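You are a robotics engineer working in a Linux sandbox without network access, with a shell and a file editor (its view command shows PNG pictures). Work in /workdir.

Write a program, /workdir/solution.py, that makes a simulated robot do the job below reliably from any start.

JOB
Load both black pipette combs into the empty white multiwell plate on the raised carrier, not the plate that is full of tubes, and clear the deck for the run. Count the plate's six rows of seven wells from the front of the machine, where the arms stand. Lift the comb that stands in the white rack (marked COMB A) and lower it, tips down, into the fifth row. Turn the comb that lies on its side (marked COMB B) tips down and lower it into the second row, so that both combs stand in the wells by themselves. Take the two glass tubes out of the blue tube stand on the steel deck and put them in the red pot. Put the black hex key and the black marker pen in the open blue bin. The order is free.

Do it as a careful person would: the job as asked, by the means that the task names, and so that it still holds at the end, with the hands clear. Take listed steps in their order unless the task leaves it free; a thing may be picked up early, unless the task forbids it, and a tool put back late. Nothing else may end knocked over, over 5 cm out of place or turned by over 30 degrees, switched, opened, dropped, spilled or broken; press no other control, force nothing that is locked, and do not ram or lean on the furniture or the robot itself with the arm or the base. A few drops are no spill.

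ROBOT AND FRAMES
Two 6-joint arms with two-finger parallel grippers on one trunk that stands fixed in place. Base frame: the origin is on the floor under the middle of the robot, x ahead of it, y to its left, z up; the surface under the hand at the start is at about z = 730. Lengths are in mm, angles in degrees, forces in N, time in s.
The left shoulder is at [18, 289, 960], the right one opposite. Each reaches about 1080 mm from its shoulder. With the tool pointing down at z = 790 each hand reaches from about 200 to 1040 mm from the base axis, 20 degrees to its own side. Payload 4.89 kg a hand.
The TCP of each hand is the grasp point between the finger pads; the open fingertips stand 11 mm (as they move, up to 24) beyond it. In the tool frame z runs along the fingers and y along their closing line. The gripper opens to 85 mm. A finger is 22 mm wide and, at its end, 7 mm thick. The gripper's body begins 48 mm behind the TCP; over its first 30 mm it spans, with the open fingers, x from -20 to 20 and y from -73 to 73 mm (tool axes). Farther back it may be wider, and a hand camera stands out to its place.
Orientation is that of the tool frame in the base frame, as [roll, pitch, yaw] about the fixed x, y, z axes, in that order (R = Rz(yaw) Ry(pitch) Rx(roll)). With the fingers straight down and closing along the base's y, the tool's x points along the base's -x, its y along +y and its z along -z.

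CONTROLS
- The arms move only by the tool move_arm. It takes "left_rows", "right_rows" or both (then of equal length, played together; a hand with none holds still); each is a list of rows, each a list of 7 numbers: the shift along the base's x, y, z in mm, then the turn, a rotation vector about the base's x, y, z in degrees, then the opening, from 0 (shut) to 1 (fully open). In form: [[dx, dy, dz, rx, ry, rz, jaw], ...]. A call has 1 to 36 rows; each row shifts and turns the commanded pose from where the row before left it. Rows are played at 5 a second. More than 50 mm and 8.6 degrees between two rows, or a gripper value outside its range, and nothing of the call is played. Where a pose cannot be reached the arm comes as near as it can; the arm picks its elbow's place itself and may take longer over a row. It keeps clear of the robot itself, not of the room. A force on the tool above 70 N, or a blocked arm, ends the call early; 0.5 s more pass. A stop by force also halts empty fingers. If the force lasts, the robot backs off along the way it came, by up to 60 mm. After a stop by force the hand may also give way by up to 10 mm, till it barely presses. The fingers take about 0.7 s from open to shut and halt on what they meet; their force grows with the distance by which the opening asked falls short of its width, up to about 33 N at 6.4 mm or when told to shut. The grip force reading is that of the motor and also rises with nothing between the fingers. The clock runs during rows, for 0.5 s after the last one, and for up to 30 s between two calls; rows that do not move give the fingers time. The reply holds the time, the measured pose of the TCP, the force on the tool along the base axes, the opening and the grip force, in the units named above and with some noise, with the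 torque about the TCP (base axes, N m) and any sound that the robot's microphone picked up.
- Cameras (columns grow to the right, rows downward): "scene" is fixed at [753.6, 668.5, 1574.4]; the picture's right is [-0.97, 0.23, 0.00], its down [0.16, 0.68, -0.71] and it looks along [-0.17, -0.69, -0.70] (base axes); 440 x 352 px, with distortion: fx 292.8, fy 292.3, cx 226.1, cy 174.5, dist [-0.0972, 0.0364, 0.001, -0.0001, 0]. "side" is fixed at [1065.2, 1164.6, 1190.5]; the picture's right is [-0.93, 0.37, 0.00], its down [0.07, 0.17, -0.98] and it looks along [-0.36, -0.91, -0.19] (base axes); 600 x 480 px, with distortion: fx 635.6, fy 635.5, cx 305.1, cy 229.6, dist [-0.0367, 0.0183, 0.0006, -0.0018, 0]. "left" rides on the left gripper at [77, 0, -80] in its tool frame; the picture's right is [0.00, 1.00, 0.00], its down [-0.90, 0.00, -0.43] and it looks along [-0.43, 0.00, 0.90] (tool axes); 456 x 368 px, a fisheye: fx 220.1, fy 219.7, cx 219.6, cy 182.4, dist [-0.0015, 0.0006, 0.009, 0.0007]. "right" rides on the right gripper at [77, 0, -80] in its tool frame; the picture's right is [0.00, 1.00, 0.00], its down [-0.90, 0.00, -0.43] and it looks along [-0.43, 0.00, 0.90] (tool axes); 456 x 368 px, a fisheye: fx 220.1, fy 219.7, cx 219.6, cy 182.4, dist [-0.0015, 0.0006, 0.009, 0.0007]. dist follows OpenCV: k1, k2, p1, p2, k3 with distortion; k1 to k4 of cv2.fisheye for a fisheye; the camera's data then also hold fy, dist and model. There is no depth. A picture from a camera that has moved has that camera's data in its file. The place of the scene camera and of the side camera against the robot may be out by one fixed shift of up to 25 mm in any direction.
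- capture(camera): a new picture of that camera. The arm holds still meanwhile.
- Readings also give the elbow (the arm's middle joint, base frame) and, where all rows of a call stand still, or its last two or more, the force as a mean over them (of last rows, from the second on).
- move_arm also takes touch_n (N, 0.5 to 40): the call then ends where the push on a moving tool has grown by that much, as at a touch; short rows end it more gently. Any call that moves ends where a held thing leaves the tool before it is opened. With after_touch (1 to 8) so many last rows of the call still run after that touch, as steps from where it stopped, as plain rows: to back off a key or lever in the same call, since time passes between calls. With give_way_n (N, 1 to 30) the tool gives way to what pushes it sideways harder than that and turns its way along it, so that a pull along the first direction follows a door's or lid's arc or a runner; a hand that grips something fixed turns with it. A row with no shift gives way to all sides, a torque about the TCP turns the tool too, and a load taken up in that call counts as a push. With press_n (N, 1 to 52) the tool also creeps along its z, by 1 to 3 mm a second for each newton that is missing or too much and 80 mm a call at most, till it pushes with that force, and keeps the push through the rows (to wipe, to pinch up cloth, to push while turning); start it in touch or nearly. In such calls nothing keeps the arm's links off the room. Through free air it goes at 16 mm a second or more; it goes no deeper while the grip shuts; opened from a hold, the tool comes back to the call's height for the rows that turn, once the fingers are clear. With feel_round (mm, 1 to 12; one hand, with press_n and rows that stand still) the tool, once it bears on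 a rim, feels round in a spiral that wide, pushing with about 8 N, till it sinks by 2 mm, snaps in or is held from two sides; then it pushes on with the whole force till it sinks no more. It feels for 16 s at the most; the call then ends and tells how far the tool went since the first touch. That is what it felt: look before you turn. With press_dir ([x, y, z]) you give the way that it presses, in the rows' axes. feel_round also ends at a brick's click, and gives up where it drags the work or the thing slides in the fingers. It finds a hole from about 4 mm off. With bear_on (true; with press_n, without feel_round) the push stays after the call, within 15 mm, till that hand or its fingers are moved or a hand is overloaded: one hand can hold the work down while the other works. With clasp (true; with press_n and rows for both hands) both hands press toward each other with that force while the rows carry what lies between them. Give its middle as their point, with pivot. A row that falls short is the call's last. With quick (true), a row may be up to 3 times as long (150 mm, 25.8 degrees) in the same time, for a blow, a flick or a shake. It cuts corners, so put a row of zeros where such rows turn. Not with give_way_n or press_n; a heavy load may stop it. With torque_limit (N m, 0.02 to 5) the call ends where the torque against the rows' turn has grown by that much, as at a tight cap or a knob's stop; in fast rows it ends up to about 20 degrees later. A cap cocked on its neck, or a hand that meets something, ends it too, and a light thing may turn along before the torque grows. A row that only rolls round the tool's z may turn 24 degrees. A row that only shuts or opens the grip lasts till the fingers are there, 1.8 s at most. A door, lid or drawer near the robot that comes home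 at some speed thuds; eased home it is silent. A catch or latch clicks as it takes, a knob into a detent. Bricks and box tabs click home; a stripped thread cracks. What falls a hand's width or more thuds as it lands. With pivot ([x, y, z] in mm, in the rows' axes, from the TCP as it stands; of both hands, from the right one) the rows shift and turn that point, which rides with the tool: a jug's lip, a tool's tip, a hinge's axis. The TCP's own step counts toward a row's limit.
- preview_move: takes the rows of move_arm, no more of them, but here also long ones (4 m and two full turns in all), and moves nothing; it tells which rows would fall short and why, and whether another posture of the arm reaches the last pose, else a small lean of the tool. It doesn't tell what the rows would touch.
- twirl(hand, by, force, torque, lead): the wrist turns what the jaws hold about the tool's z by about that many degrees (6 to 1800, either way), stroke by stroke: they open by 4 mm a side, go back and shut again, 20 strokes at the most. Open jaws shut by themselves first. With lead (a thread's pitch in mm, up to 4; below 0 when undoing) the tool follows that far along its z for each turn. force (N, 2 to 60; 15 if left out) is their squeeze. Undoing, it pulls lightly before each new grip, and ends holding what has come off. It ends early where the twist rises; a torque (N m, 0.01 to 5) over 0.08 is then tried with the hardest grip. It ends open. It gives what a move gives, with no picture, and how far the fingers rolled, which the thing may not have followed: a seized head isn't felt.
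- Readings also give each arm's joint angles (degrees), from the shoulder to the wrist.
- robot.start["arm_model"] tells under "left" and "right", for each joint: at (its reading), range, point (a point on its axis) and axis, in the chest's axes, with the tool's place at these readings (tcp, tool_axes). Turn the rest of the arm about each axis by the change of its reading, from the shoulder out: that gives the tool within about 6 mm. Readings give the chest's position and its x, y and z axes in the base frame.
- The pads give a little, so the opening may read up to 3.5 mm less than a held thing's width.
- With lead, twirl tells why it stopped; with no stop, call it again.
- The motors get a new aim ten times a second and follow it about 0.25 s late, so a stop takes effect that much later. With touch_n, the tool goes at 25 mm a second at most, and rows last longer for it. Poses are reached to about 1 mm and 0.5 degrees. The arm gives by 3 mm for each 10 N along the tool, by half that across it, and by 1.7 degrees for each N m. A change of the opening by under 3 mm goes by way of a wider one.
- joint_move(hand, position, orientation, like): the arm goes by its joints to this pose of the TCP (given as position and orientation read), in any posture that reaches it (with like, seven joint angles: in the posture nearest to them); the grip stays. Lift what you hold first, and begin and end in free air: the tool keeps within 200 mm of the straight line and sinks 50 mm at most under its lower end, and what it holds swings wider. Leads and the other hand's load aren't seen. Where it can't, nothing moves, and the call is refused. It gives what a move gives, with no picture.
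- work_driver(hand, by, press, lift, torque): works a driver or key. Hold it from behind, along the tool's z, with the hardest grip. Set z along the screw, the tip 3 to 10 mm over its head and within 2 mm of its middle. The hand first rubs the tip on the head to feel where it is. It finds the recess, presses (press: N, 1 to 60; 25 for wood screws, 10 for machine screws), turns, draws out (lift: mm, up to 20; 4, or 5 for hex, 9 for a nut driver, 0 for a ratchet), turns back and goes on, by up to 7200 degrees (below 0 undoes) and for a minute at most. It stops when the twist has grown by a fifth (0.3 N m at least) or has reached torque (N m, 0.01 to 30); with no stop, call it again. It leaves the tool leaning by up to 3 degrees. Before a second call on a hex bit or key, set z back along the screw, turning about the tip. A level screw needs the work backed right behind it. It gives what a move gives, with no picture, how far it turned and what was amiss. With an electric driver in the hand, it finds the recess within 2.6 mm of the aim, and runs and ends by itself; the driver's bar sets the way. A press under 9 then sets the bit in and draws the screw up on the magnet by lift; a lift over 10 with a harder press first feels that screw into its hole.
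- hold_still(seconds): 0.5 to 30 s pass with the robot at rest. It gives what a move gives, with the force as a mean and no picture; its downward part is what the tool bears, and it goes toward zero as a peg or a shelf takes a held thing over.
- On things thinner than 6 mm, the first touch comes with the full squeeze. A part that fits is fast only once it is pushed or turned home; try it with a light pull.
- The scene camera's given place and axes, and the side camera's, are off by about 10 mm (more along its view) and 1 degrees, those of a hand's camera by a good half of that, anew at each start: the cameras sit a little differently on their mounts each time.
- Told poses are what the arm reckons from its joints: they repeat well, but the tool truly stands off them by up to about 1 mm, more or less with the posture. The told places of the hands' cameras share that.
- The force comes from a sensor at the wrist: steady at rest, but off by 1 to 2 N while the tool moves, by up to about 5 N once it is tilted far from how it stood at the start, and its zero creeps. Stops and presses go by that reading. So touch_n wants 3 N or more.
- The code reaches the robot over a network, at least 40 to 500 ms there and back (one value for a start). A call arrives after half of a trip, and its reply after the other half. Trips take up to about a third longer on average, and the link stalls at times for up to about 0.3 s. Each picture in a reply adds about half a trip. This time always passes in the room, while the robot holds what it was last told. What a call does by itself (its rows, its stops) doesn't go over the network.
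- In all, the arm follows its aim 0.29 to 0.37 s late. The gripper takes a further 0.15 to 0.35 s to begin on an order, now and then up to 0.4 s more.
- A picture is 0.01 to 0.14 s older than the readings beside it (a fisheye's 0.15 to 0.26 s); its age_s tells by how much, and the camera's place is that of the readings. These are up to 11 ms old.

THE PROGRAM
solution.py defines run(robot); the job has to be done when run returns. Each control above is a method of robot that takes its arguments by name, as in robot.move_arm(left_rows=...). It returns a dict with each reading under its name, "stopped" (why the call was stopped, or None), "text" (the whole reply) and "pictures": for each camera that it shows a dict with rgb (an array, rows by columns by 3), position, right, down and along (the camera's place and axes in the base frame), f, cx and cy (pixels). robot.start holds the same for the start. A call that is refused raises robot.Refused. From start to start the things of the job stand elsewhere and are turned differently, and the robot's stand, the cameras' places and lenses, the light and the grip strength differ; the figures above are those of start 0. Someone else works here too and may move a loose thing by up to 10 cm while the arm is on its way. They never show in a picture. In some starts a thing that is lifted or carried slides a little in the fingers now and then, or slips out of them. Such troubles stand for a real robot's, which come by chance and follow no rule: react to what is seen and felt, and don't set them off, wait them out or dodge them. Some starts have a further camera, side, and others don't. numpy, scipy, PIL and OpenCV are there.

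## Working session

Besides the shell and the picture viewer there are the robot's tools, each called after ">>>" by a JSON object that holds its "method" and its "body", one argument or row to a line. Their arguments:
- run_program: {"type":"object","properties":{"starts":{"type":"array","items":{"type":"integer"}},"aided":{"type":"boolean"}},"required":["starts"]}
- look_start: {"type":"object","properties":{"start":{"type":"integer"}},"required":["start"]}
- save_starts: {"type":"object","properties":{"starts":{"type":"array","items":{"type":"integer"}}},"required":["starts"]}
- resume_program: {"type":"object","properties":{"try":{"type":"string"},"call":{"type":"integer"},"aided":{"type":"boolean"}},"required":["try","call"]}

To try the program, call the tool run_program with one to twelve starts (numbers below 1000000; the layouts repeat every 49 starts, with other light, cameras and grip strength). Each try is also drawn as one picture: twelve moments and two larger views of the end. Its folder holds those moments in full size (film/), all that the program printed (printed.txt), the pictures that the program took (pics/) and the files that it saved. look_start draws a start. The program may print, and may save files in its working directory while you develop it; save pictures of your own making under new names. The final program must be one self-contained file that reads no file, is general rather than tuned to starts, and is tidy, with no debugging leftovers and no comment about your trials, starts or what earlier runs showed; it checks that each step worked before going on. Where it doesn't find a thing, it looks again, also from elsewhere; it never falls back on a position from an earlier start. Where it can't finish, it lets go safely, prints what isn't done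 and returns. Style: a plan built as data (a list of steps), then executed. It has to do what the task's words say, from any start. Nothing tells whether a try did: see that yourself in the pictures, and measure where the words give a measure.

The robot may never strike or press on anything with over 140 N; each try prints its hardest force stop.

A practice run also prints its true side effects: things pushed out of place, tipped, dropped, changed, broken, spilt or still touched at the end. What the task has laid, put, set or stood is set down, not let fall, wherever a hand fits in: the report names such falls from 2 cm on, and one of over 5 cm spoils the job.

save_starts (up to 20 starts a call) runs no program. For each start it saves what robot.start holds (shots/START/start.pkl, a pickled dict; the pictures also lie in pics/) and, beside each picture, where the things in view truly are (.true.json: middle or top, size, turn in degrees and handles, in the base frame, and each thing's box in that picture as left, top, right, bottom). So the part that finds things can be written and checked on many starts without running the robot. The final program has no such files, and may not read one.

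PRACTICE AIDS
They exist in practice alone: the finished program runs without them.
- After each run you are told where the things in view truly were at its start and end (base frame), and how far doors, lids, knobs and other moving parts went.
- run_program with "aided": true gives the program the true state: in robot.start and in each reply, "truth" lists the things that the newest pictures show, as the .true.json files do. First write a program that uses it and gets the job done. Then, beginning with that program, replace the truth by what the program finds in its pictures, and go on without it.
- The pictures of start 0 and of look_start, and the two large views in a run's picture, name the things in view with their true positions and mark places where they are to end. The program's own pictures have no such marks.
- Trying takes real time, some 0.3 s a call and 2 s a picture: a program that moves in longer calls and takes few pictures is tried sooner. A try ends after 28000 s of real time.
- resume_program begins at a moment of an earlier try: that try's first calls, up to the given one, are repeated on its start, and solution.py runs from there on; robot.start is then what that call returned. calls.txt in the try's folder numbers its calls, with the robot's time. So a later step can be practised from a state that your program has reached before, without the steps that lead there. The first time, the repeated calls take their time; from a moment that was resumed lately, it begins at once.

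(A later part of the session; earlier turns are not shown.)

>>> {"method": "run_program", "body": {
  "starts": [1,2,4,6,7,8],
  "aided": true
}}

```text
start 1: the program ran to its end; ended at 445 s after 163 calls; force stops 0; side effects: hex key was dropped, not set down; hex key was let fall 9 cm into its place; picture: runs/013_start1/film.png
truly, at the start (base frame, mm): pipette comb middle [600.0, 340.0, 815.0], turned -90.0 degrees; left plate fifth row top [876.0, -183.0, 964.0], turned -90.0 degrees; pipette comb middle [865.0, 91.0, 751.0], turned -82.0 degrees; left plate second row top [785.0, -183.0, 964.0], turned -90.0 degrees; glass tube middle [600.0, -236.0, 788.0], turned -90.0 degrees; reject pot middle [386.0, -168.0, 773.0], turned 158.0 degrees; glass tube middle [600.0, -308.0, 788.0], turned -90.0 degrees; hex key middle [558.0, -157.0, 732.0], turned -151.0 degrees; parts bin middle [408.0, 184.0, 792.0], turned 42.0 degrees; marker pen middle [461.0, -39.0, 739.0], turned -13.0 degrees; glass tube middle [755.0, -350.0, 955.0], turned -90.0 degrees; glass tube middle [755.0, -378.0, 955.0], turned -90.0 degrees; glass tube middle [755.0, -407.0, 955.0], turned -90.0 degrees; glass tube middle [786.0, -350.0, 955.0], turned -90.0 degrees; glass tube middle [755.0, -435.0, 955.0], turned -90.0 degrees; glass tube middle [786.0, -379.0, 955.0], turned -90.0 degrees
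truly, at the end (base frame, mm): pipette comb middle [894.0, -184.0, 1043.0], turned -90.0 degrees; left plate fifth row top [877.0, -184.0, 964.0], turned -90.0 degrees; pipette comb middle [904.0, 208.0, 751.0], turned -55.0 degrees; left plate second row top [786.0, -184.0, 964.0], turned -90.0 degrees; glass tube middle [363.0, -167.0, 778.0], turned -120.0 degrees; reject pot middle [386.0, -168.0, 773.0], turned 158.0 degrees; glass tube middle [409.0, -168.0, 778.0], turned -118.0 degrees; hex key middle [373.0, -115.0, 732.0], turned 137.0 degrees; parts bin middle [408.0, 184.0, 792.0], turned 42.0 degrees; marker pen middle [413.0, 179.0, 744.0], turned 131.0 degrees; glass tube middle [1107.0, 127.0, 954.0], turned -90.0 degrees; glass tube middle [1107.0, 155.0, 954.0], turned -90.0 degrees; glass tube middle [1107.0, 98.0, 954.0], turned -90.0 degrees; glass tube middle [1107.0, 183.0, 954.0], turned -90.0 degrees; glass tube middle [1107.0, 212.0, 954.0], turned -90.0 degrees; glass tube middle [1107.0, 240.0, 954.0], turned -90.0 degrees
truly, parts that move: spray bottle trigger turns from 0 (shut) to 20 (open) degrees: -0 at the start, -0 to -0 on the way, -0 at the end; plate carrier turns from 0 (shut) to 180 (open) degrees: 0 at the start, 0 to 0 on the way, -0 at the end; black feed screw turns from 0 (shut) to 360 (open) degrees: -0 at the start, -0 to -0 on the way, -0 at the end; digital scale tare button slides from 0 (shut) to 2 (open) mm: -0 at the start, -0 to -0 on the way, -0 at the end; middle left machine door turns from 0 (shut) to 100 (open) degrees: 0 at the start, 0 to 0 on the way, 0 at the end; lift column slides from 0 (shut) to 120 (open) mm: -0 at the start, -0 to -0 on the way, -0 at the end
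[97] hex key into the bin SLIP [538.0, -100.0, 871.0] stopped in row 9 (right hand): the held thing left the tool; the commanded pose is now the measured one thud
[99] [([373.0, -115.0, 732.0], 137.0, 0), ([373.0, -115.0, 732.0], 137.0, 0)]
[159] comb B into the second row SLIP [807.0, 134.0, 994.0] None thud
[161] [([894.0, -184.0, 1043.0], -90.0, 7), ([904.0, 208.0, 751.0], -55.0, 90), ([894.0, -184.0, 1043.0], -90.0, 7), ([904.0, 208.0, 751.0], -55.0, 90)]

start 2: the program ran to its end; ended at 527 s after 183 calls; force stops 0; side effects: hex key was dropped, not set down; hex key was let fall 14 cm into its place; picture: runs/013_start2/film.png
truly, at the start (base frame, mm): pipette comb middle [550.0, 340.0, 815.0], turned -90.0 degrees; left plate fifth row top [826.0, -183.0, 964.0], turned -90.0 degrees; pipette comb middle [815.0, 91.0, 751.0], turned -82.0 degrees; left plate second row top [735.0, -183.0, 964.0], turned -90.0 degrees; glass tube middle [550.0, -236.0, 788.0], turned -90.0 degrees; reject pot middle [426.0, -245.0, 773.0], turned -9.0 degrees; glass tube middle [550.0, -308.0, 788.0], turned -90.0 degrees; hex key middle [447.0, -59.0, 732.0], turned 1.0 degrees; parts bin middle [343.0, 179.0, 792.0], turned 130.0 degrees; marker pen middle [581.0, -41.0, 739.0], turned -35.0 degrees; glass tube middle [705.0, -350.0, 955.0], turned -90.0 degrees; glass tube middle [705.0, -378.0, 955.0], turned -90.0 degrees; glass tube middle [705.0, -407.0, 955.0], turned -90.0 degrees; glass tube middle [736.0, -350.0, 955.0], turned -90.0 degrees; glass tube middle [736.0, -379.0, 955.0], turned -90.0 degrees; glass tube middle [705.0, -435.0, 955.0], turned -90.0 degrees
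truly, at the end (base frame, mm): pipette comb middle [844.0, -183.0, 1043.0], turned -90.0 degrees; left plate fifth row top [827.0, -183.0, 964.0], turned -90.0 degrees; pipette comb middle [753.0, -183.0, 1043.0], turned -90.0 degrees; left plate second row top [736.0, -183.0, 964.0], turned -90.0 degrees; glass tube middle [403.0, -248.0, 778.0], turned -119.0 degrees; reject pot middle [426.0, -245.0, 773.0], turned -9.0 degrees; glass tube middle [450.0, -249.0, 778.0], turned -119.0 degrees; hex key middle [319.0, 147.0, 736.0], turned -43.0 degrees; parts bin middle [343.0, 179.0, 792.0], turned 130.0 degrees; marker pen middle [341.0, 180.0, 746.0], turned -140.0 degrees; multiwell plate middle [782.0, -183.0, 989.0], turned -90.0 degrees; plate carrier middle [781.0, -309.0, 968.0], turned to -0.0 degrees (shut 0.0, open 180.0); glass tube middle [705.0, -350.0, 955.0], turned -90.0 degrees; glass tube middle [736.0, -350.0, 955.0], turned -90.0 degrees; glass tube middle [766.0, -350.0, 955.0], turned -90.0 degrees; glass tube middle [796.0, -350.0, 955.0], turned -90.0 degrees
truly, parts that move: spray bottle trigger turns from 0 (shut) to 20 (open) degrees: -0 at the start, -0 to -0 on the way, -0 at the end; plate carrier turns from 0 (shut) to 180 (open) degrees: 0 at the start, 0 to 0 on the way, -0 at the end; black feed screw turns from 0 (shut) to 360 (open) degrees: -0 at the start, -0 to -0 on the way, -0 at the end; digital scale tare button slides from 0 (shut) to 2 (open) mm: -0 at the start, -0 to -0 on the way, -0 at the end; lift column slides from 0 (shut) to 120 (open) mm: -0 at the start, -0 to -0 on the way, -0 at the end
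[103] hex key into the bin SLIP [348.0, 183.0, 884.0] stopped in row 5 (right hand): the held thing left the tool; the commanded pose is now the measured one thud
[105] [([319.0, 147.0, 736.0], -43.0, 0), ([319.0, 147.0, 736.0], -43.0, 0)]

start 4: the program ran to its end; ended at 480 s after 182 calls; force stops 0; side effects: hex key was dropped, not set down; hex key was let fall 10 cm into its place; picture: runs/013_start4/film.png
truly, at the start (base frame, mm): pipette comb middle [650.0, 340.0, 815.0], turned -90.0 degrees; left plate fifth row top [926.0, -183.0, 964.0], turned -90.0 degrees; pipette comb middle [915.0, 91.0, 751.0], turned -82.0 degrees; left plate second row top [836.0, -183.0, 964.0], turned -90.0 degrees; glass tube middle [650.0, -236.0, 788.0], turned -90.0 degrees; reject pot middle [410.0, -397.0, 773.0], turned -19.0 degrees; glass tube middle [650.0, -308.0, 788.0], turned -90.0 degrees; hex key middle [584.0, -115.0, 732.0], turned -92.0 degrees; parts bin middle [463.0, 163.0, 792.0], turned -2.0 degrees; marker pen middle [406.0, -114.0, 739.0], turned -65.0 degrees; glass tube middle [805.0, -350.0, 955.0], turned -90.0 degrees; glass tube middle [805.0, -378.0, 955.0], turned -90.0 degrees; glass tube middle [805.0, -407.0, 955.0], turned -90.0 degrees; glass tube middle [805.0, -435.0, 955.0], turned -90.0 degrees; glass tube middle [836.0, -350.0, 955.0], turned -90.0 degrees; glass tube middle [836.0, -378.0, 955.0], turned -90.0 degrees
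truly, at the end (base frame, mm): pipette comb middle [944.0, -183.0, 1043.0], turned -90.0 degrees; left plate fifth row top [927.0, -183.0, 964.0], turned -90.0 degrees; pipette comb middle [853.0, -183.0, 1043.0], turned -90.0 degrees; left plate second row top [836.0, -183.0, 964.0], turned -90.0 degrees; glass tube middle [387.0, -393.0, 778.0], turned -116.0 degrees; reject pot middle [410.0, -397.0, 773.0], turned -19.0 degrees; glass tube middle [433.0, -394.0, 778.0], turned -119.0 degrees; hex key middle [712.0, -100.0, 732.0], turned -76.0 degrees; parts bin middle [463.0, 163.0, 792.0], turned -2.0 degrees; marker pen middle [464.0, 162.0, 743.0], turned 88.0 degrees; multiwell plate middle [882.0, -183.0, 990.0], turned -90.0 degrees; plate carrier middle [881.0, -309.0, 968.0], turned to -0.0 degrees (shut 0.0, open 180.0); glass tube middle [805.0, -350.0, 955.0], turned -90.0 degrees; glass tube middle [836.0, -350.0, 955.0], turned -90.0 degrees; glass tube middle [866.0, -350.0, 955.0], turned -90.0 degrees; glass tube middle [896.0, -350.0, 955.0], turned -90.0 degrees
truly, parts that move: plate carrier turns from 0 (shut) to 180 (open) degrees: 0 at the start, 0 to 0 on the way, -0 at the end; spray bottle trigger turns from 0 (shut) to 20 (open) degrees: -0 at the start, -0 to -0 on the way, -0 at the end; digital scale tare button slides from 0 (shut) to 2 (open) mm: -0 at the start, -0 to -0 on the way, -0 at the end; black feed screw turns from 0 (shut) to 360 (open) degrees: -0 at the start, -0 to -0 on the way, -0 at the end; lift column slides from 0 (shut) to 120 (open) mm: -0 at the start, -0 to -0 on the way, -0 at the end; middle left machine door turns from 0 (shut) to 100 (open) degrees: 0 at the start, 0 to 0 on the way, 0 at the end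; far left machine door turns from 0 (shut) to 100 (open) degrees: 0 at the start, 0 to 0 on the way, 0 at the end
[95] hex key into the bin: the fingers missed the key
[106] hex key into the bin SLIP [573.0, -127.0, 854.0] stopped in row 8 (right hand): the held thing left the tool; the commanded pose is now the measured one thud
[108] [([712.0, -100.0, 732.0], -76.0, 0), ([712.0, -100.0, 732.0], -76.0, 0)]

start 6: the program ran to its end; ended at 454 s after 177 calls; force stops 0; side effects: none; picture: runs/013_start6/film.png
truly, at the start (base frame, mm): pipette comb middle [550.0, 390.0, 815.0], turned -90.0 degrees; left plate fifth row top [826.0, -133.0, 964.0], turned -90.0 degrees; pipette comb middle [815.0, 141.0, 751.0], turned -82.0 degrees; left plate second row top [735.0, -133.0, 964.0], turned -90.0 degrees; glass tube middle [550.0, -186.0, 788.0], turned -90.0 degrees; reject pot middle [299.0, -264.0, 773.0], turned -13.0 degrees; glass tube middle [550.0, -258.0, 788.0], turned -90.0 degrees; hex key middle [583.0, 11.0, 732.0], turned 31.0 degrees; parts bin middle [336.0, 197.0, 792.0], turned 99.0 degrees; marker pen middle [294.0, -115.0, 739.0], turned 59.0 degrees; glass tube middle [705.0, -300.0, 955.0], turned -90.0 degrees; glass tube middle [705.0, -328.0, 955.0], turned -90.0 degrees; glass tube middle [705.0, -357.0, 955.0], turned -90.0 degrees; glass tube middle [736.0, -300.0, 955.0], turned -90.0 degrees; glass tube middle [705.0, -385.0, 955.0], turned -90.0 degrees; glass tube middle [736.0, -329.0, 955.0], turned -90.0 degrees
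truly, at the end (base frame, mm): pipette comb middle [844.0, -134.0, 1043.0], turned -90.0 degrees; left plate fifth row top [827.0, -134.0, 964.0], turned -90.0 degrees; pipette comb middle [753.0, -134.0, 1043.0], turned -90.0 degrees; left plate second row top [736.0, -134.0, 964.0], turned -90.0 degrees; glass tube middle [290.0, -242.0, 778.0], turned -178.0 degrees; reject pot middle [299.0, -264.0, 773.0], turned -13.0 degrees; glass tube middle [323.0, -268.0, 778.0], turned -120.0 degrees; hex key middle [324.0, 180.0, 736.0], turned -171.0 degrees; parts bin middle [336.0, 197.0, 792.0], turned 99.0 degrees; marker pen middle [338.0, 199.0, 748.0], turned -171.0 degrees; multiwell plate middle [782.0, -134.0, 990.0], turned -90.0 degrees; plate carrier middle [781.0, -259.0, 968.0], turned to -0.0 degrees (shut 0.0, open 180.0); glass tube middle [705.0, -300.0, 955.0], turned -90.0 degrees; glass tube middle [736.0, -300.0, 955.0], turned -90.0 degrees; glass tube middle [766.0, -300.0, 955.0], turned -90.0 degrees; glass tube middle [796.0, -300.0, 955.0], turned -90.0 degrees
truly, parts that move: plate carrier turns from 0 (shut) to 180 (open) degrees: 0 at the start, 0 to 0 on the way, -0 at the end; spray bottle trigger turns from 0 (shut) to 20 (open) degrees: -0 at the start, -0 to -0 on the way, -0 at the end; black feed screw turns from 0 (shut) to 360 (open) degrees: -0 at the start, -0 to -0 on the way, -0 at the end; digital scale tare button slides from 0 (shut) to 2 (open) mm: -0 at the start, -0 to -0 on the way, -0 at the end; middle left machine door turns from 0 (shut) to 100 (open) degrees: 0 at the start, 0 to 0 on the way, 0 at the end; lift column slides from 0 (shut) to 120 (open) mm: -0 at the start, -0 to -0 on the way, -0 at the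 end; far left machine door turns from 0 (shut) to 100 (open) degrees: 0 at the start, 0 to 0 on the way, 0 at the end

start 7: the program ran to its end; ended at 439 s after 173 calls; force stops 0; side effects: none; picture: runs/013_start7/film.png
truly, at the start (base frame, mm): pipette comb middle [550.0, 340.0, 815.0], turned -90.0 degrees; left plate fifth row top [826.0, -183.0, 964.0], turned -90.0 degrees; pipette comb middle [815.0, 91.0, 751.0], turned -82.0 degrees; left plate second row top [735.0, -183.0, 964.0], turned -90.0 degrees; glass tube middle [550.0, -236.0, 788.0], turned -90.0 degrees; reject pot middle [438.0, -305.0, 773.0], turned -30.0 degrees; glass tube middle [550.0, -308.0, 788.0], turned -90.0 degrees; hex key middle [553.0, -75.0, 732.0], turned 42.0 degrees; parts bin middle [346.0, 113.0, 792.0], turned -83.0 degrees; marker pen middle [320.0, -164.0, 739.0], turned -21.0 degrees; glass tube middle [705.0, -350.0, 955.0], turned -90.0 degrees; glass tube middle [705.0, -378.0, 955.0], turned -90.0 degrees; glass tube middle [705.0, -407.0, 955.0], turned -90.0 degrees; glass tube middle [736.0, -350.0, 955.0], turned -90.0 degrees; glass tube middle [736.0, -379.0, 955.0], turned -90.0 degrees; glass tube middle [705.0, -435.0, 955.0], turned -90.0 degrees
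truly, at the end (base frame, mm): pipette comb middle [550.0, 340.0, 815.0], turned -90.0 degrees; left plate fifth row top [827.0, -183.0, 964.0], turned -90.0 degrees; pipette comb middle [753.0, -183.0, 1043.0], turned -90.0 degrees; left plate second row top [736.0, -183.0, 964.0], turned -90.0 degrees; glass tube middle [414.0, -303.0, 778.0], turned -124.0 degrees; reject pot middle [438.0, -305.0, 773.0], turned -30.0 degrees; glass tube middle [462.0, -308.0, 778.0], turned -122.0 degrees; hex key middle [550.0, -73.0, 732.0], turned 42.0 degrees; parts bin middle [346.0, 113.0, 792.0], turned -83.0 degrees; marker pen middle [343.0, 112.0, 743.0], turned 6.0 degrees; multiwell plate middle [782.0, -183.0, 989.0], turned -90.0 degrees; plate carrier middle [781.0, -309.0, 968.0], turned to -0.0 degrees (shut 0.0, open 180.0); glass tube middle [705.0, -350.0, 955.0], turned -90.0 degrees; glass tube middle [736.0, -350.0, 955.0], turned -90.0 degrees; glass tube middle [766.0, -350.0, 955.0], turned -90.0 degrees; glass tube middle [796.0, -350.0, 955.0], turned -90.0 degrees
truly, parts that move: plate carrier turns from 0 (shut) to 180 (open) degrees: 0 at the start, 0 to 0 on the way, -0 at the end; spray bottle trigger turns from 0 (shut) to 20 (open) degrees: -0 at the start, -0 to -0 on the way, -0 at the end; black feed screw turns from 0 (shut) to 360 (open) degrees: -0 at the start, -0 to -0 on the way, -0 at the end; digital scale tare button slides from 0 (shut) to 2 (open) mm: -0 at the start, -0 to -0 on the way, -0 at the end; lift column slides from 0 (shut) to 120 (open) mm: -0 at the start, -0 to -0 on the way, -0 at the end; middle left machine door turns from 0 (shut) to 100 (open) degrees: 0 at the start, 0 to 0 on the way, 0 at the end; far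 left machine door turns from 0 (shut) to 100 (open) degrees: 0 at the start, 0 to 0 on the way, 0 at the end
[97] hex key into the bin: the fingers missed the key
[109] hex key into the bin: the fingers missed the key
[136] comb A into the fifth row SLIP [570.0, 340.0, 955.0] stopped in row 10 (right hand): the held thing left the tool; the commanded pose is now the measured one None
[138] [([550.0, 340.0, 815.0], -90.0, 5), ([815.0, 91.0, 751.0], -82.0, 90), ([550.0, 340.0, 815.0], -90.0, 5), ([815.0, 91.0, 751.0], -82.0, 90)]

start 8: the program ran to its end; ended at 513 s after 181 calls; force stops 0; side effects: none; picture: runs/013_start8/film.png
truly, at the start (base frame, mm): pipette comb middle [600.0, 290.0, 815.0], turned -90.0 degrees; left plate fifth row top [876.0, -233.0, 964.0], turned -90.0 degrees; pipette comb middle [865.0, 41.0, 751.0], turned -82.0 degrees; left plate second row top [786.0, -233.0, 964.0], turned -90.0 degrees; glass tube middle [600.0, -286.0, 788.0], turned -90.0 degrees; reject pot middle [419.0, -472.0, 773.0], turned 165.0 degrees; glass tube middle [600.0, -358.0, 788.0], turned -90.0 degrees; hex key middle [652.0, -153.0, 732.0], turned 107.0 degrees; parts bin middle [399.0, 99.0, 792.0], turned 34.0 degrees; marker pen middle [421.0, -167.0, 739.0], turned 27.0 degrees; glass tube middle [755.0, -400.0, 955.0], turned -90.0 degrees; glass tube middle [755.0, -428.0, 955.0], turned -90.0 degrees; glass tube middle [755.0, -457.0, 955.0], turned -90.0 degrees; glass tube middle [786.0, -400.0, 955.0], turned -90.0 degrees; glass tube middle [755.0, -485.0, 955.0], turned -90.0 degrees; glass tube middle [786.0, -428.0, 955.0], turned -90.0 degrees
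truly, at the end (base frame, mm): pipette comb middle [894.0, -233.0, 1043.0], turned -90.0 degrees; left plate fifth row top [877.0, -233.0, 964.0], turned -90.0 degrees; pipette comb middle [803.0, -233.0, 1043.0], turned -90.0 degrees; left plate second row top [786.0, -233.0, 964.0], turned -90.0 degrees; glass tube middle [395.0, -476.0, 778.0], turned -157.0 degrees; reject pot middle [419.0, -472.0, 773.0], turned 165.0 degrees; glass tube middle [443.0, -476.0, 778.0], turned -119.0 degrees; hex key middle [415.0, 102.0, 736.0], turned -56.0 degrees; parts bin middle [399.0, 99.0, 792.0], turned 34.0 degrees; marker pen middle [401.0, 98.0, 748.0], turned 124.0 degrees; multiwell plate middle [832.0, -233.0, 990.0], turned -90.0 degrees; plate carrier middle [831.0, -359.0, 968.0], turned to -0.0 degrees (shut 0.0, open 180.0); glass tube middle [755.0, -400.0, 955.0], turned -90.0 degrees; glass tube middle [786.0, -400.0, 955.0], turned -90.0 degrees; glass tube middle [816.0, -400.0, 955.0], turned -90.0 degrees; glass tube middle [846.0, -400.0, 955.0], turned -90.0 degrees
truly, parts that move: spray bottle trigger turns from 0 (shut) to 20 (open) degrees: -0 at the start, -0 to -0 on the way, -0 at the end; plate carrier turns from 0 (shut) to 180 (open) degrees: 0 at the start, 0 to 0 on the way, -0 at the end; digital scale tare button slides from 0 (shut) to 2 (open) mm: -0 at the start, -0 to -0 on the way, -0 at the end; black feed screw turns from 0 (shut) to 360 (open) degrees: -0 at the start, -0 to -0 on the way, -0 at the end; reset button slides from 0 (shut) to 4 (open) mm: -0 at the start, -0 to -0 on the way, -0 at the end; lift column slides from 0 (shut) to 120 (open) mm: -0 at the start, -0 to -0 on the way, -0 at the end
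```

```bash
cd /workdir && ls && wc -l src/* && cat src/p0_head* src/p1_arm*
```

```text
__pycache__
dev
mk.sh
pics
runs
shots
solution.py
src
start0
tmp
  119 src/p0_head.py
  295 src/p1_arm.py
  209 src/p2_view.py
  176 src/p3_shape.py
  123 src/p4_things.py
  181 src/p5_cell.py
  475 src/p6_job.py
 1578 total
"""Load two pipette combs into the empty multiwell plate and clear the deck.

Lengths are in mm, angles in degrees, poses are 4x4 matrices in the base frame.
Everything is found with the two hand cameras, which first calibrate themselves
on the wells of the plate and on the holes of the comb rack.
"""
import itertools

import cv2
import numpy as np
from scipy.optimize import least_squares
from scipy.spatial.transform import Rotation

DECK = 730.0
X, Y, Z = np.eye(3)


class Failed(Exception):
    """A step did not work out; it may be tried again."""


class Slipped(Failed):
    """The held thing has left the fingers."""


# ---------------------------------------------------------------- geometry

def shift(*xyz):
    pose = np.eye(4)
    pose[:3, 3] = np.hstack(xyz)
    return pose


def turn(axis, degrees=1.0):
    pose = np.eye(4)
    pose[:3, :3] = cv2.Rodrigues(np.radians(degrees) * np.asarray(axis, float))[0]
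    return pose


def placed(x, y, z, yaw):
    return shift(x, y, z) @ turn(Z, yaw)


def inverse(pose):
    return np.linalg.inv(pose)


def apply(pose, points):
    return np.asarray(points, float) @ pose[:3, :3].T + pose[:3, 3]


def unit(vectors):
    return vectors / np.maximum(np.linalg.norm(vectors, axis=-1, keepdims=True), 1e-9)


def bearing(vector):
    return float(np.degrees(np.arctan2(vector[1], vector[0])))


def angle_between(a, b):
    return float(np.degrees(np.arccos(np.clip(unit(a) @ unit(b), -1, 1))))


def change(a, b):
    """The shift and the rotation vector, in base axes, that lead from pose a to pose b."""
    rotation = Rotation.from_matrix(b[:3, :3] @ a[:3, :3].T)
    return np.r_[b[:3, 3] - a[:3, 3], rotation.as_rotvec(degrees=True)]


def apart(a, b):
    """Distance and angle between two poses."""
    step = change(a, b)
    return np.linalg.norm(step[:3]), np.linalg.norm(step[3:])


def blend(a, b, part):
    step = change(a, b) * part
    pose = turn(step[3:]) @ a
    pose[:3, 3] = a[:3, 3] + step[:3]
    return pose


def pointing(heading=0.0, lean=0.0, spin=0.0):
    """Tool orientation: fingers down, leaning toward a heading, spun about themselves."""
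    return turn(Z, heading) @ turn(Y, -lean) @ turn(Z, spin) @ turn(Y, 180)


def box_points(low, high, spacing):
    """Points on the faces of a box."""
    axes = [np.linspace(a, b, int(np.ceil(abs(b - a) / spacing)) + 1) for a, b in zip(low, high)]
    points = np.stack(np.meshgrid(*axes), -1).reshape(-1, 3)
    return points[(np.isclose(points, low) | np.isclose(points, high)).any(1)]


class Obstacle:
    """A box with rounded upright corners; with a wall thickness it is an open vessel."""

    def __init__(self, pose, low, high, corner=0.0, wall=None):
        low, high = np.array(low, float), np.array(high, float)
        self.into = inverse(pose @ shift((low + high) / 2))
        self.half, self.corner, self.wall = (high - low) / 2, corner, wall

    def distance(self, points):
        out = np.abs(apply(self.into, points)) - self.half
        flat = self._join(out[:, 0] + self.corner, out[:, 1] + self.corner) - self.corner
        if self.wall:
            flat = np.abs(flat + self.wall / 2) - self.wall / 2
        return self._join(flat, out[:, 2])

    @staticmethod
    def _join(a, b):
        return np.hypot(np.maximum(a, 0), np.maximum(b, 0)) + np.minimum(np.maximum(a, b), 0)

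    def hides(self, eye, points):
        """Which points lie behind or inside the box."""
        start, half = apply(self.into, eye), self.half - 0.2 * self.corner * (X + Y)
        run = apply(self.into, points) - start + 1e-9
        near, far = (-half - start) / run, (half - start) / run
        return np.minimum(near, far).max(1).clip(0) < np.maximum(near, far).min(1).clip(max=1)

# ---------------------------------------------------------------- the arms

OPEN = 85.0
LENS = np.array([77.0, 0.0, -80.0])
HAND_BALLS = np.array([[0, 0, -88, 38], [0, 0, -125, 46], [-46, 0, -99, 32],
                       [60, 0, -112, 15], [88, 0, -98, 27]], float)


def fingertip(gap):
    """How far the fingertips stand beyond the TCP at an opening."""
    return 24.0 - 13.0 * (gap / OPEN) ** 2.3


def hand_boxes(gap):
    """Pads, finger links and knuckles as (low, high) boxes in the tool frame."""
    tip, half = fingertip(gap), gap / 2
    boxes = [((-20, -61 - 0.28 * half, -95), (20, 61 + 0.28 * half, -58)),
             ((-20, -50 - 0.54 * half, -58), (20, 50 + 0.54 * half, tip - 59))]
    for side in (-1, 1):
        boxes.append(((-11, side * half, tip - 38), (11, side * (half + 8), tip)))
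        boxes.append(((-18, side * (half - 2), tip - 59), (18, side * (half + 32), tip - 38)))
    return boxes


def viewpoint(target, distance, orientation, down=14.0, aside=0.0):
    """The tool pose that shows a point at these angles from the tool's axis, clear of the fingers."""
    sight = unit(np.array([-np.tan(np.radians(down)), np.tan(np.radians(aside)), 1]))
    return shift(target) @ orientation @ shift(-LENS - distance * sight)


class Chain:
    """Kinematics of one arm."""

    def __init__(self, start, side):
        model = start["arm_model"][side]
        self.used = [i for i, axis in enumerate(model["axis"]) if np.any(axis)]
        chest = shift(start["chest position"])
        self.points = apply(chest, np.array(model["point"])[self.used])
        self.axes = unit(np.array(model["axis"])[self.used])
        self.rest = np.array(model["at"])[self.used]
        self.low, self.high = np.array(model["range"])[self.used].T + np.array([[6.0], [-6.0]])
        self.low[4], self.high[4] = 25.0, 155.0          # clear of the wrist's singular postures
        self.tool = chest @ shift(model["tcp"])
        self.tool[:3, :3] = Rotation.from_matrix(np.array(model["tool_axes"]).T).as_matrix()
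        self.base = self.points[0]

    def forward(self, joints):
        """Tool pose, and a point and the axis of each joint."""
        pose, points, axes = np.eye(4), [], []
        for point, axis, angle in zip(self.points, self.axes, joints - self.rest):
            points.append(pose[:3, :3] @ point + pose[:3, 3])
            axes.append(pose[:3, :3] @ axis)
            step = turn(axis, angle)
            step[:3, 3] = point - step[:3, :3] @ point
            pose = pose @ step
        return pose @ self.tool, np.array(points), np.array(axes)

    def solve(self, goal, near=None):
        """Joint angles for a pose with the elbow up, or None; with near, those next to it."""
        joints = np.array(self.rest if near is None else near, float)
        for _ in range(40):
            pose, points, axes = self.forward(joints)
            error = change(pose, goal) * np.r_[1, 1, 1, 3.5, 3.5, 3.5]
            if np.linalg.norm(error) < 0.2:
                if near is None:
                    joints[5] = (joints[5] + 180) % 360 - 180
                return joints if self.low[5] < joints[5] < self.high[5] else None
            jacobian = np.r_[np.radians(np.cross(axes, pose[:3, 3] - points).T), 3.5 * axes.T]
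            step = np.linalg.solve(jacobian.T @ jacobian + 0.005 * np.eye(6), jacobian.T @ error)
            joints += step * min(1.0, 25 / np.abs(step[:5]).max())
            joints[:5] = np.clip(joints[:5], self.low[:5], self.high[:5])
        return None

    def links(self, joints):
        """The tool pose, and balls (x, y, z, radius) that amply cover the arm up to the gripper."""
        pose, (_, shoulder, elbow, wrist1, wrist2, flange), _ = self.forward(joints)
        across, along = unit(wrist2 - wrist1), pose[:3, 2]
        wrist3 = flange - 100 * along
        rods = [(shoulder, elbow + 130 * across, 62, 6), (elbow, wrist1, 50, 9),
                (wrist1 - 25 * across, wrist2, 50, 5),
                (wrist2 + 0.25 * (wrist2 - wrist3), wrist3, 50, 4),
                (wrist3 - 25 * along, flange - 20 * along, 48, 4)]
        return pose, np.vstack([np.c_[np.linspace(a, b, n), np.full(n, r + 8)] for a, b, r, n in rods])


class Held:
    """A thing in the fingers: its pose in the tool frame and the way by which it was taken."""

    def __init__(self, name, pose, width, way):
        self.name, self.pose, self.width, self.way = name, pose, width, way
        self.sunk = 0.0                     # how far it must rise to be free of where it is being put

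    @property
    def points(self):
        return apply(self.pose, THINGS[self.name].points)


class Arm:
    """One arm with its gripper and camera. Free moves are checked against the known obstacles."""

    def __init__(self, cell, side):
        self.cell, self.side = cell, side
        self.chain = Chain(cell.reading, side)
        self.mount = np.zeros(6)            # where the camera sits, against its given place
        self.opening = OPEN                 # the opening last asked for
        self.held = None
        self._hands = {}

    def read(self, name):
        return np.array(self.cell.reading[f"{self.side}_{name}"], float)

    @property
    def pose(self):
        pose = shift(self.read("position"))
        pose[:3, :3] = Rotation.from_euler("xyz", self.read("orientation"), degrees=True).as_matrix()
        return pose

    @property
    def joints(self):
        return self.read("joint angles")[self.chain.used]

    @property
    def gap(self):
        return float(self.read("finger_gap"))

    def heading(self, point):
        return bearing(np.asarray(point) - self.chain.base)

    # -- planning

    def hand(self, gap):
        gap = round(gap)
        if gap not in self._hands:
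            points = np.vstack([box_points(low, high, 11) for low, high in hand_boxes(gap)])
            self._hands[gap] = np.r_[np.c_[points, np.zeros(len(points))], HAND_BALLS]
        return self._hands[gap]

    def clearance(self, joints, gap=None, load=None, ignore=()):
        """Least distance of arm, hand and load from the obstacles and from the other arm."""
        pose, links = self.chain.links(joints)
        hand = self.hand(self.gap if gap is None else gap)
        load = self.held.points if load is None and self.held else load
        if load is not None:
            hand = np.r_[hand, np.c_[load, np.zeros(len(load))]]
        balls = np.r_[links, np.c_[apply(pose, hand[:, :3]), hand[:, 3]]]
        nearest = [(obstacle.distance(balls[:, :3]) - balls[:, 3]).min()
                   for name, group in self.cell.obstacles.items() if name not in ignore
                   for obstacle in group]
        other = self.cell.other(self)
        there, theirs = other.chain.links(other.joints)
        theirs = np.r_[theirs, [np.r_[apply(there, [10, 0, -60]), 100]]]
        ours = np.r_[links, [np.r_[apply(pose, [10, 0, -60]), 100]]]
        between = np.linalg.norm(ours[:, None, :3] - theirs[:, :3], axis=2) - ours[:, 3:] - theirs[:, 3]
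        return min(nearest + [between.min() - 20])

    def trace(self, poses, near=None):
        """Joint angles along straight lines through the poses, or None if one is out of reach."""
        path = [self.chain.solve(poses[0], near)]
        for a, b in zip(poses, poses[1:]):
            distance, angle = apart(a, b)
            count = int(max(distance / 25, angle / 8)) + 1
            for k in range(1, count + 1):
                if path[-1] is None:
                    return None
                path.append(self.chain.solve(blend(a, b, k / count), path[-1]))
        return None if path[-1] is None else path

    def room(self, poses, **options):
        """The least clearance along straight lines through the poses; -inf if out of reach."""
        path = self.trace(poses)
        return -np.inf if path is None else min(self.clearance(q, **options) for q in path)

    def _route(self, goal):
        """Postures to pass through, each leg straight in the joints and clear of all obstacles."""
        start = self.joints
        ends = [self.clearance(start), self.clearance(goal)]

        def free(a, b, margin):
            count = int(np.abs((b - a) * [1, 1, 0.7, 0.4, 0.4, 0.2]).max() / 1.5) + 2
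            for part in np.linspace(0, 1, count):
                joints = a + (b - a) * part
                need = min([margin] + [end - 2 + 1.5 * np.abs(joints - q).max()
                                       for end, q in zip(ends, (start, goal))])
                if self.clearance(joints) < need:
                    return False
            return True

        def raised(joints, height, pull):
            pose = self.chain.forward(joints)[0]
            inward = unit((self.chain.base - pose[:3, 3]) * [1, 1, 0])
            for more in (0, 50, 100, 170, 250):
                above = self.chain.solve(shift((pull + more) * inward + height * Z) @ pose, joints)
                if above is not None:
                    return above
            return joints

        detours = ((70, 0), (30, 70), (150, 0), (120, 120), (250, 30), (250, 160), (350, 60))
        outs, ins = ([joints] + [raised(joints, *detour) for detour in detours] for joints in (start, goal))
        for margin in (20, 8, 2):
            firsts = [k for k, stop in enumerate(outs) if free(start, stop, margin)]
            lasts = [k for k, stop in enumerate(ins) if free(stop, goal, margin)]
            for first, last in sorted(itertools.product(firsts, lasts), key=sum):
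                if free(outs[first], ins[last], margin):
                    return [outs[first]] * (first > 0) + [ins[last]] * (last > 0) + [goal]
        raise Failed(f"no free way for the {self.side} arm")

    # -- moving

    def _play(self, poses, settle=0, **options):
        """Play poses as rows. True if a touch that was asked for ended the move."""
        steps = [change(a, b) for a, b in zip([self.pose] + poses, poses)] + [np.zeros(6)] * settle
        rows = [[float(value) for value in step] + [self.opening / OPEN] for step in steps]
        for first in range(0, len(rows), 36):
            self.cell.reading = self.cell.robot.move_arm(
                **{f"{self.side}_rows": rows[first:first + 36]}, **options)
            stopped = self.cell.reading["stopped"]
            if stopped and "left the tool" in stopped:
                self.held = None
                raise Slipped("it slipped out of the fingers")
            if stopped and "as much as was asked" in stopped:
                return True
            if stopped:
                raise Failed(stopped)
        return False

    @staticmethod
    def _eased(curve, speed):
        """Poses along curve(0..1), at most speed mm a row, with a soft start and end."""
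        marks = [curve(part) for part in np.linspace(0, 1, 9)]
        distance, angle = np.max([apart(a, b) for a, b in zip(marks, marks[1:])], axis=0) * 8
        count = int(max(distance / speed, angle / min(7.5, speed / 4))) + 3
        pace = np.minimum(np.minimum(np.arange(count), np.arange(count)[::-1]) + 0.5, 2.0)
        return [curve(part) for part in np.cumsum(pace) / pace.sum()]

    def follow(self, curve, speed, settle=0, **options):
        touched = self._play(self._eased(curve, speed), settle, **options)
        if not touched and apart(self.pose, curve(1.0))[0] > 8:
            raise Failed(f"the {self.side} arm fell short")
        return touched

    def line(self, goal, speed=25.0, settle=0):
        start = self.pose
        self.follow(lambda part: blend(start, goal, part), speed, settle)

    def trim(self, goal):
        """Take out what is left between the tool and a pose close by."""
        for _ in range(2):
            distance, angle = apart(self.pose, goal)
            if distance < 1.1 and angle < 0.4:
                break
            self._play([blend(self.pose, goal, 0.5), goal], settle=2)

    def feel(self, goal, force=4.0, speed=4.0):
        """Go straight toward a pose until something is touched; True if it was."""
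        start = self.pose
        distance, angle = apart(start, goal)
        count = int(max(distance / speed, angle / 2)) + 1
        return self._play([blend(start, goal, k / count) for k in range(1, count + 1)], touch_n=force)

    def travel(self, goal, settle=2):
        joints = self.chain.solve(goal)
        if joints is None:
            raise Failed(f"out of reach of the {self.side} arm")
        speed = 28.0 if self.held else 42.0
        route = self._route(joints)
        for count, stop in enumerate(route, 1):
            start, last = self.joints, count == len(route)
            end = goal if last else self.chain.forward(stop)[0]
            self.follow(lambda part: end if part > 0.9999 else
                        self.chain.forward(start + (stop - start) * part)[0],
                        speed, settle * last)

    def grip(self, opening):
        self.opening = float(np.clip(opening, 0, OPEN))
        self._play([], settle=3)

    def check_grip(self):
        if self.gap < max(self.held.width - 4.5, self.opening + 0.8):
            self.held = None
            raise Slipped("it is no longer in the fingers")

    def look(self):
        picture = self.cell.robot.capture(camera=self.side)["pictures"][self.side]
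        return View(picture, self.mount, self.pose, self.gap)

    def look_from(self, poses):
        """A picture from the first of these poses that can be reached, or None."""
        for pose in poses:
            joints = self.chain.solve(pose)
            if joints is not None and self.clearance(joints) > 25:
                self.travel(pose)
                return self.look()
        return None
```

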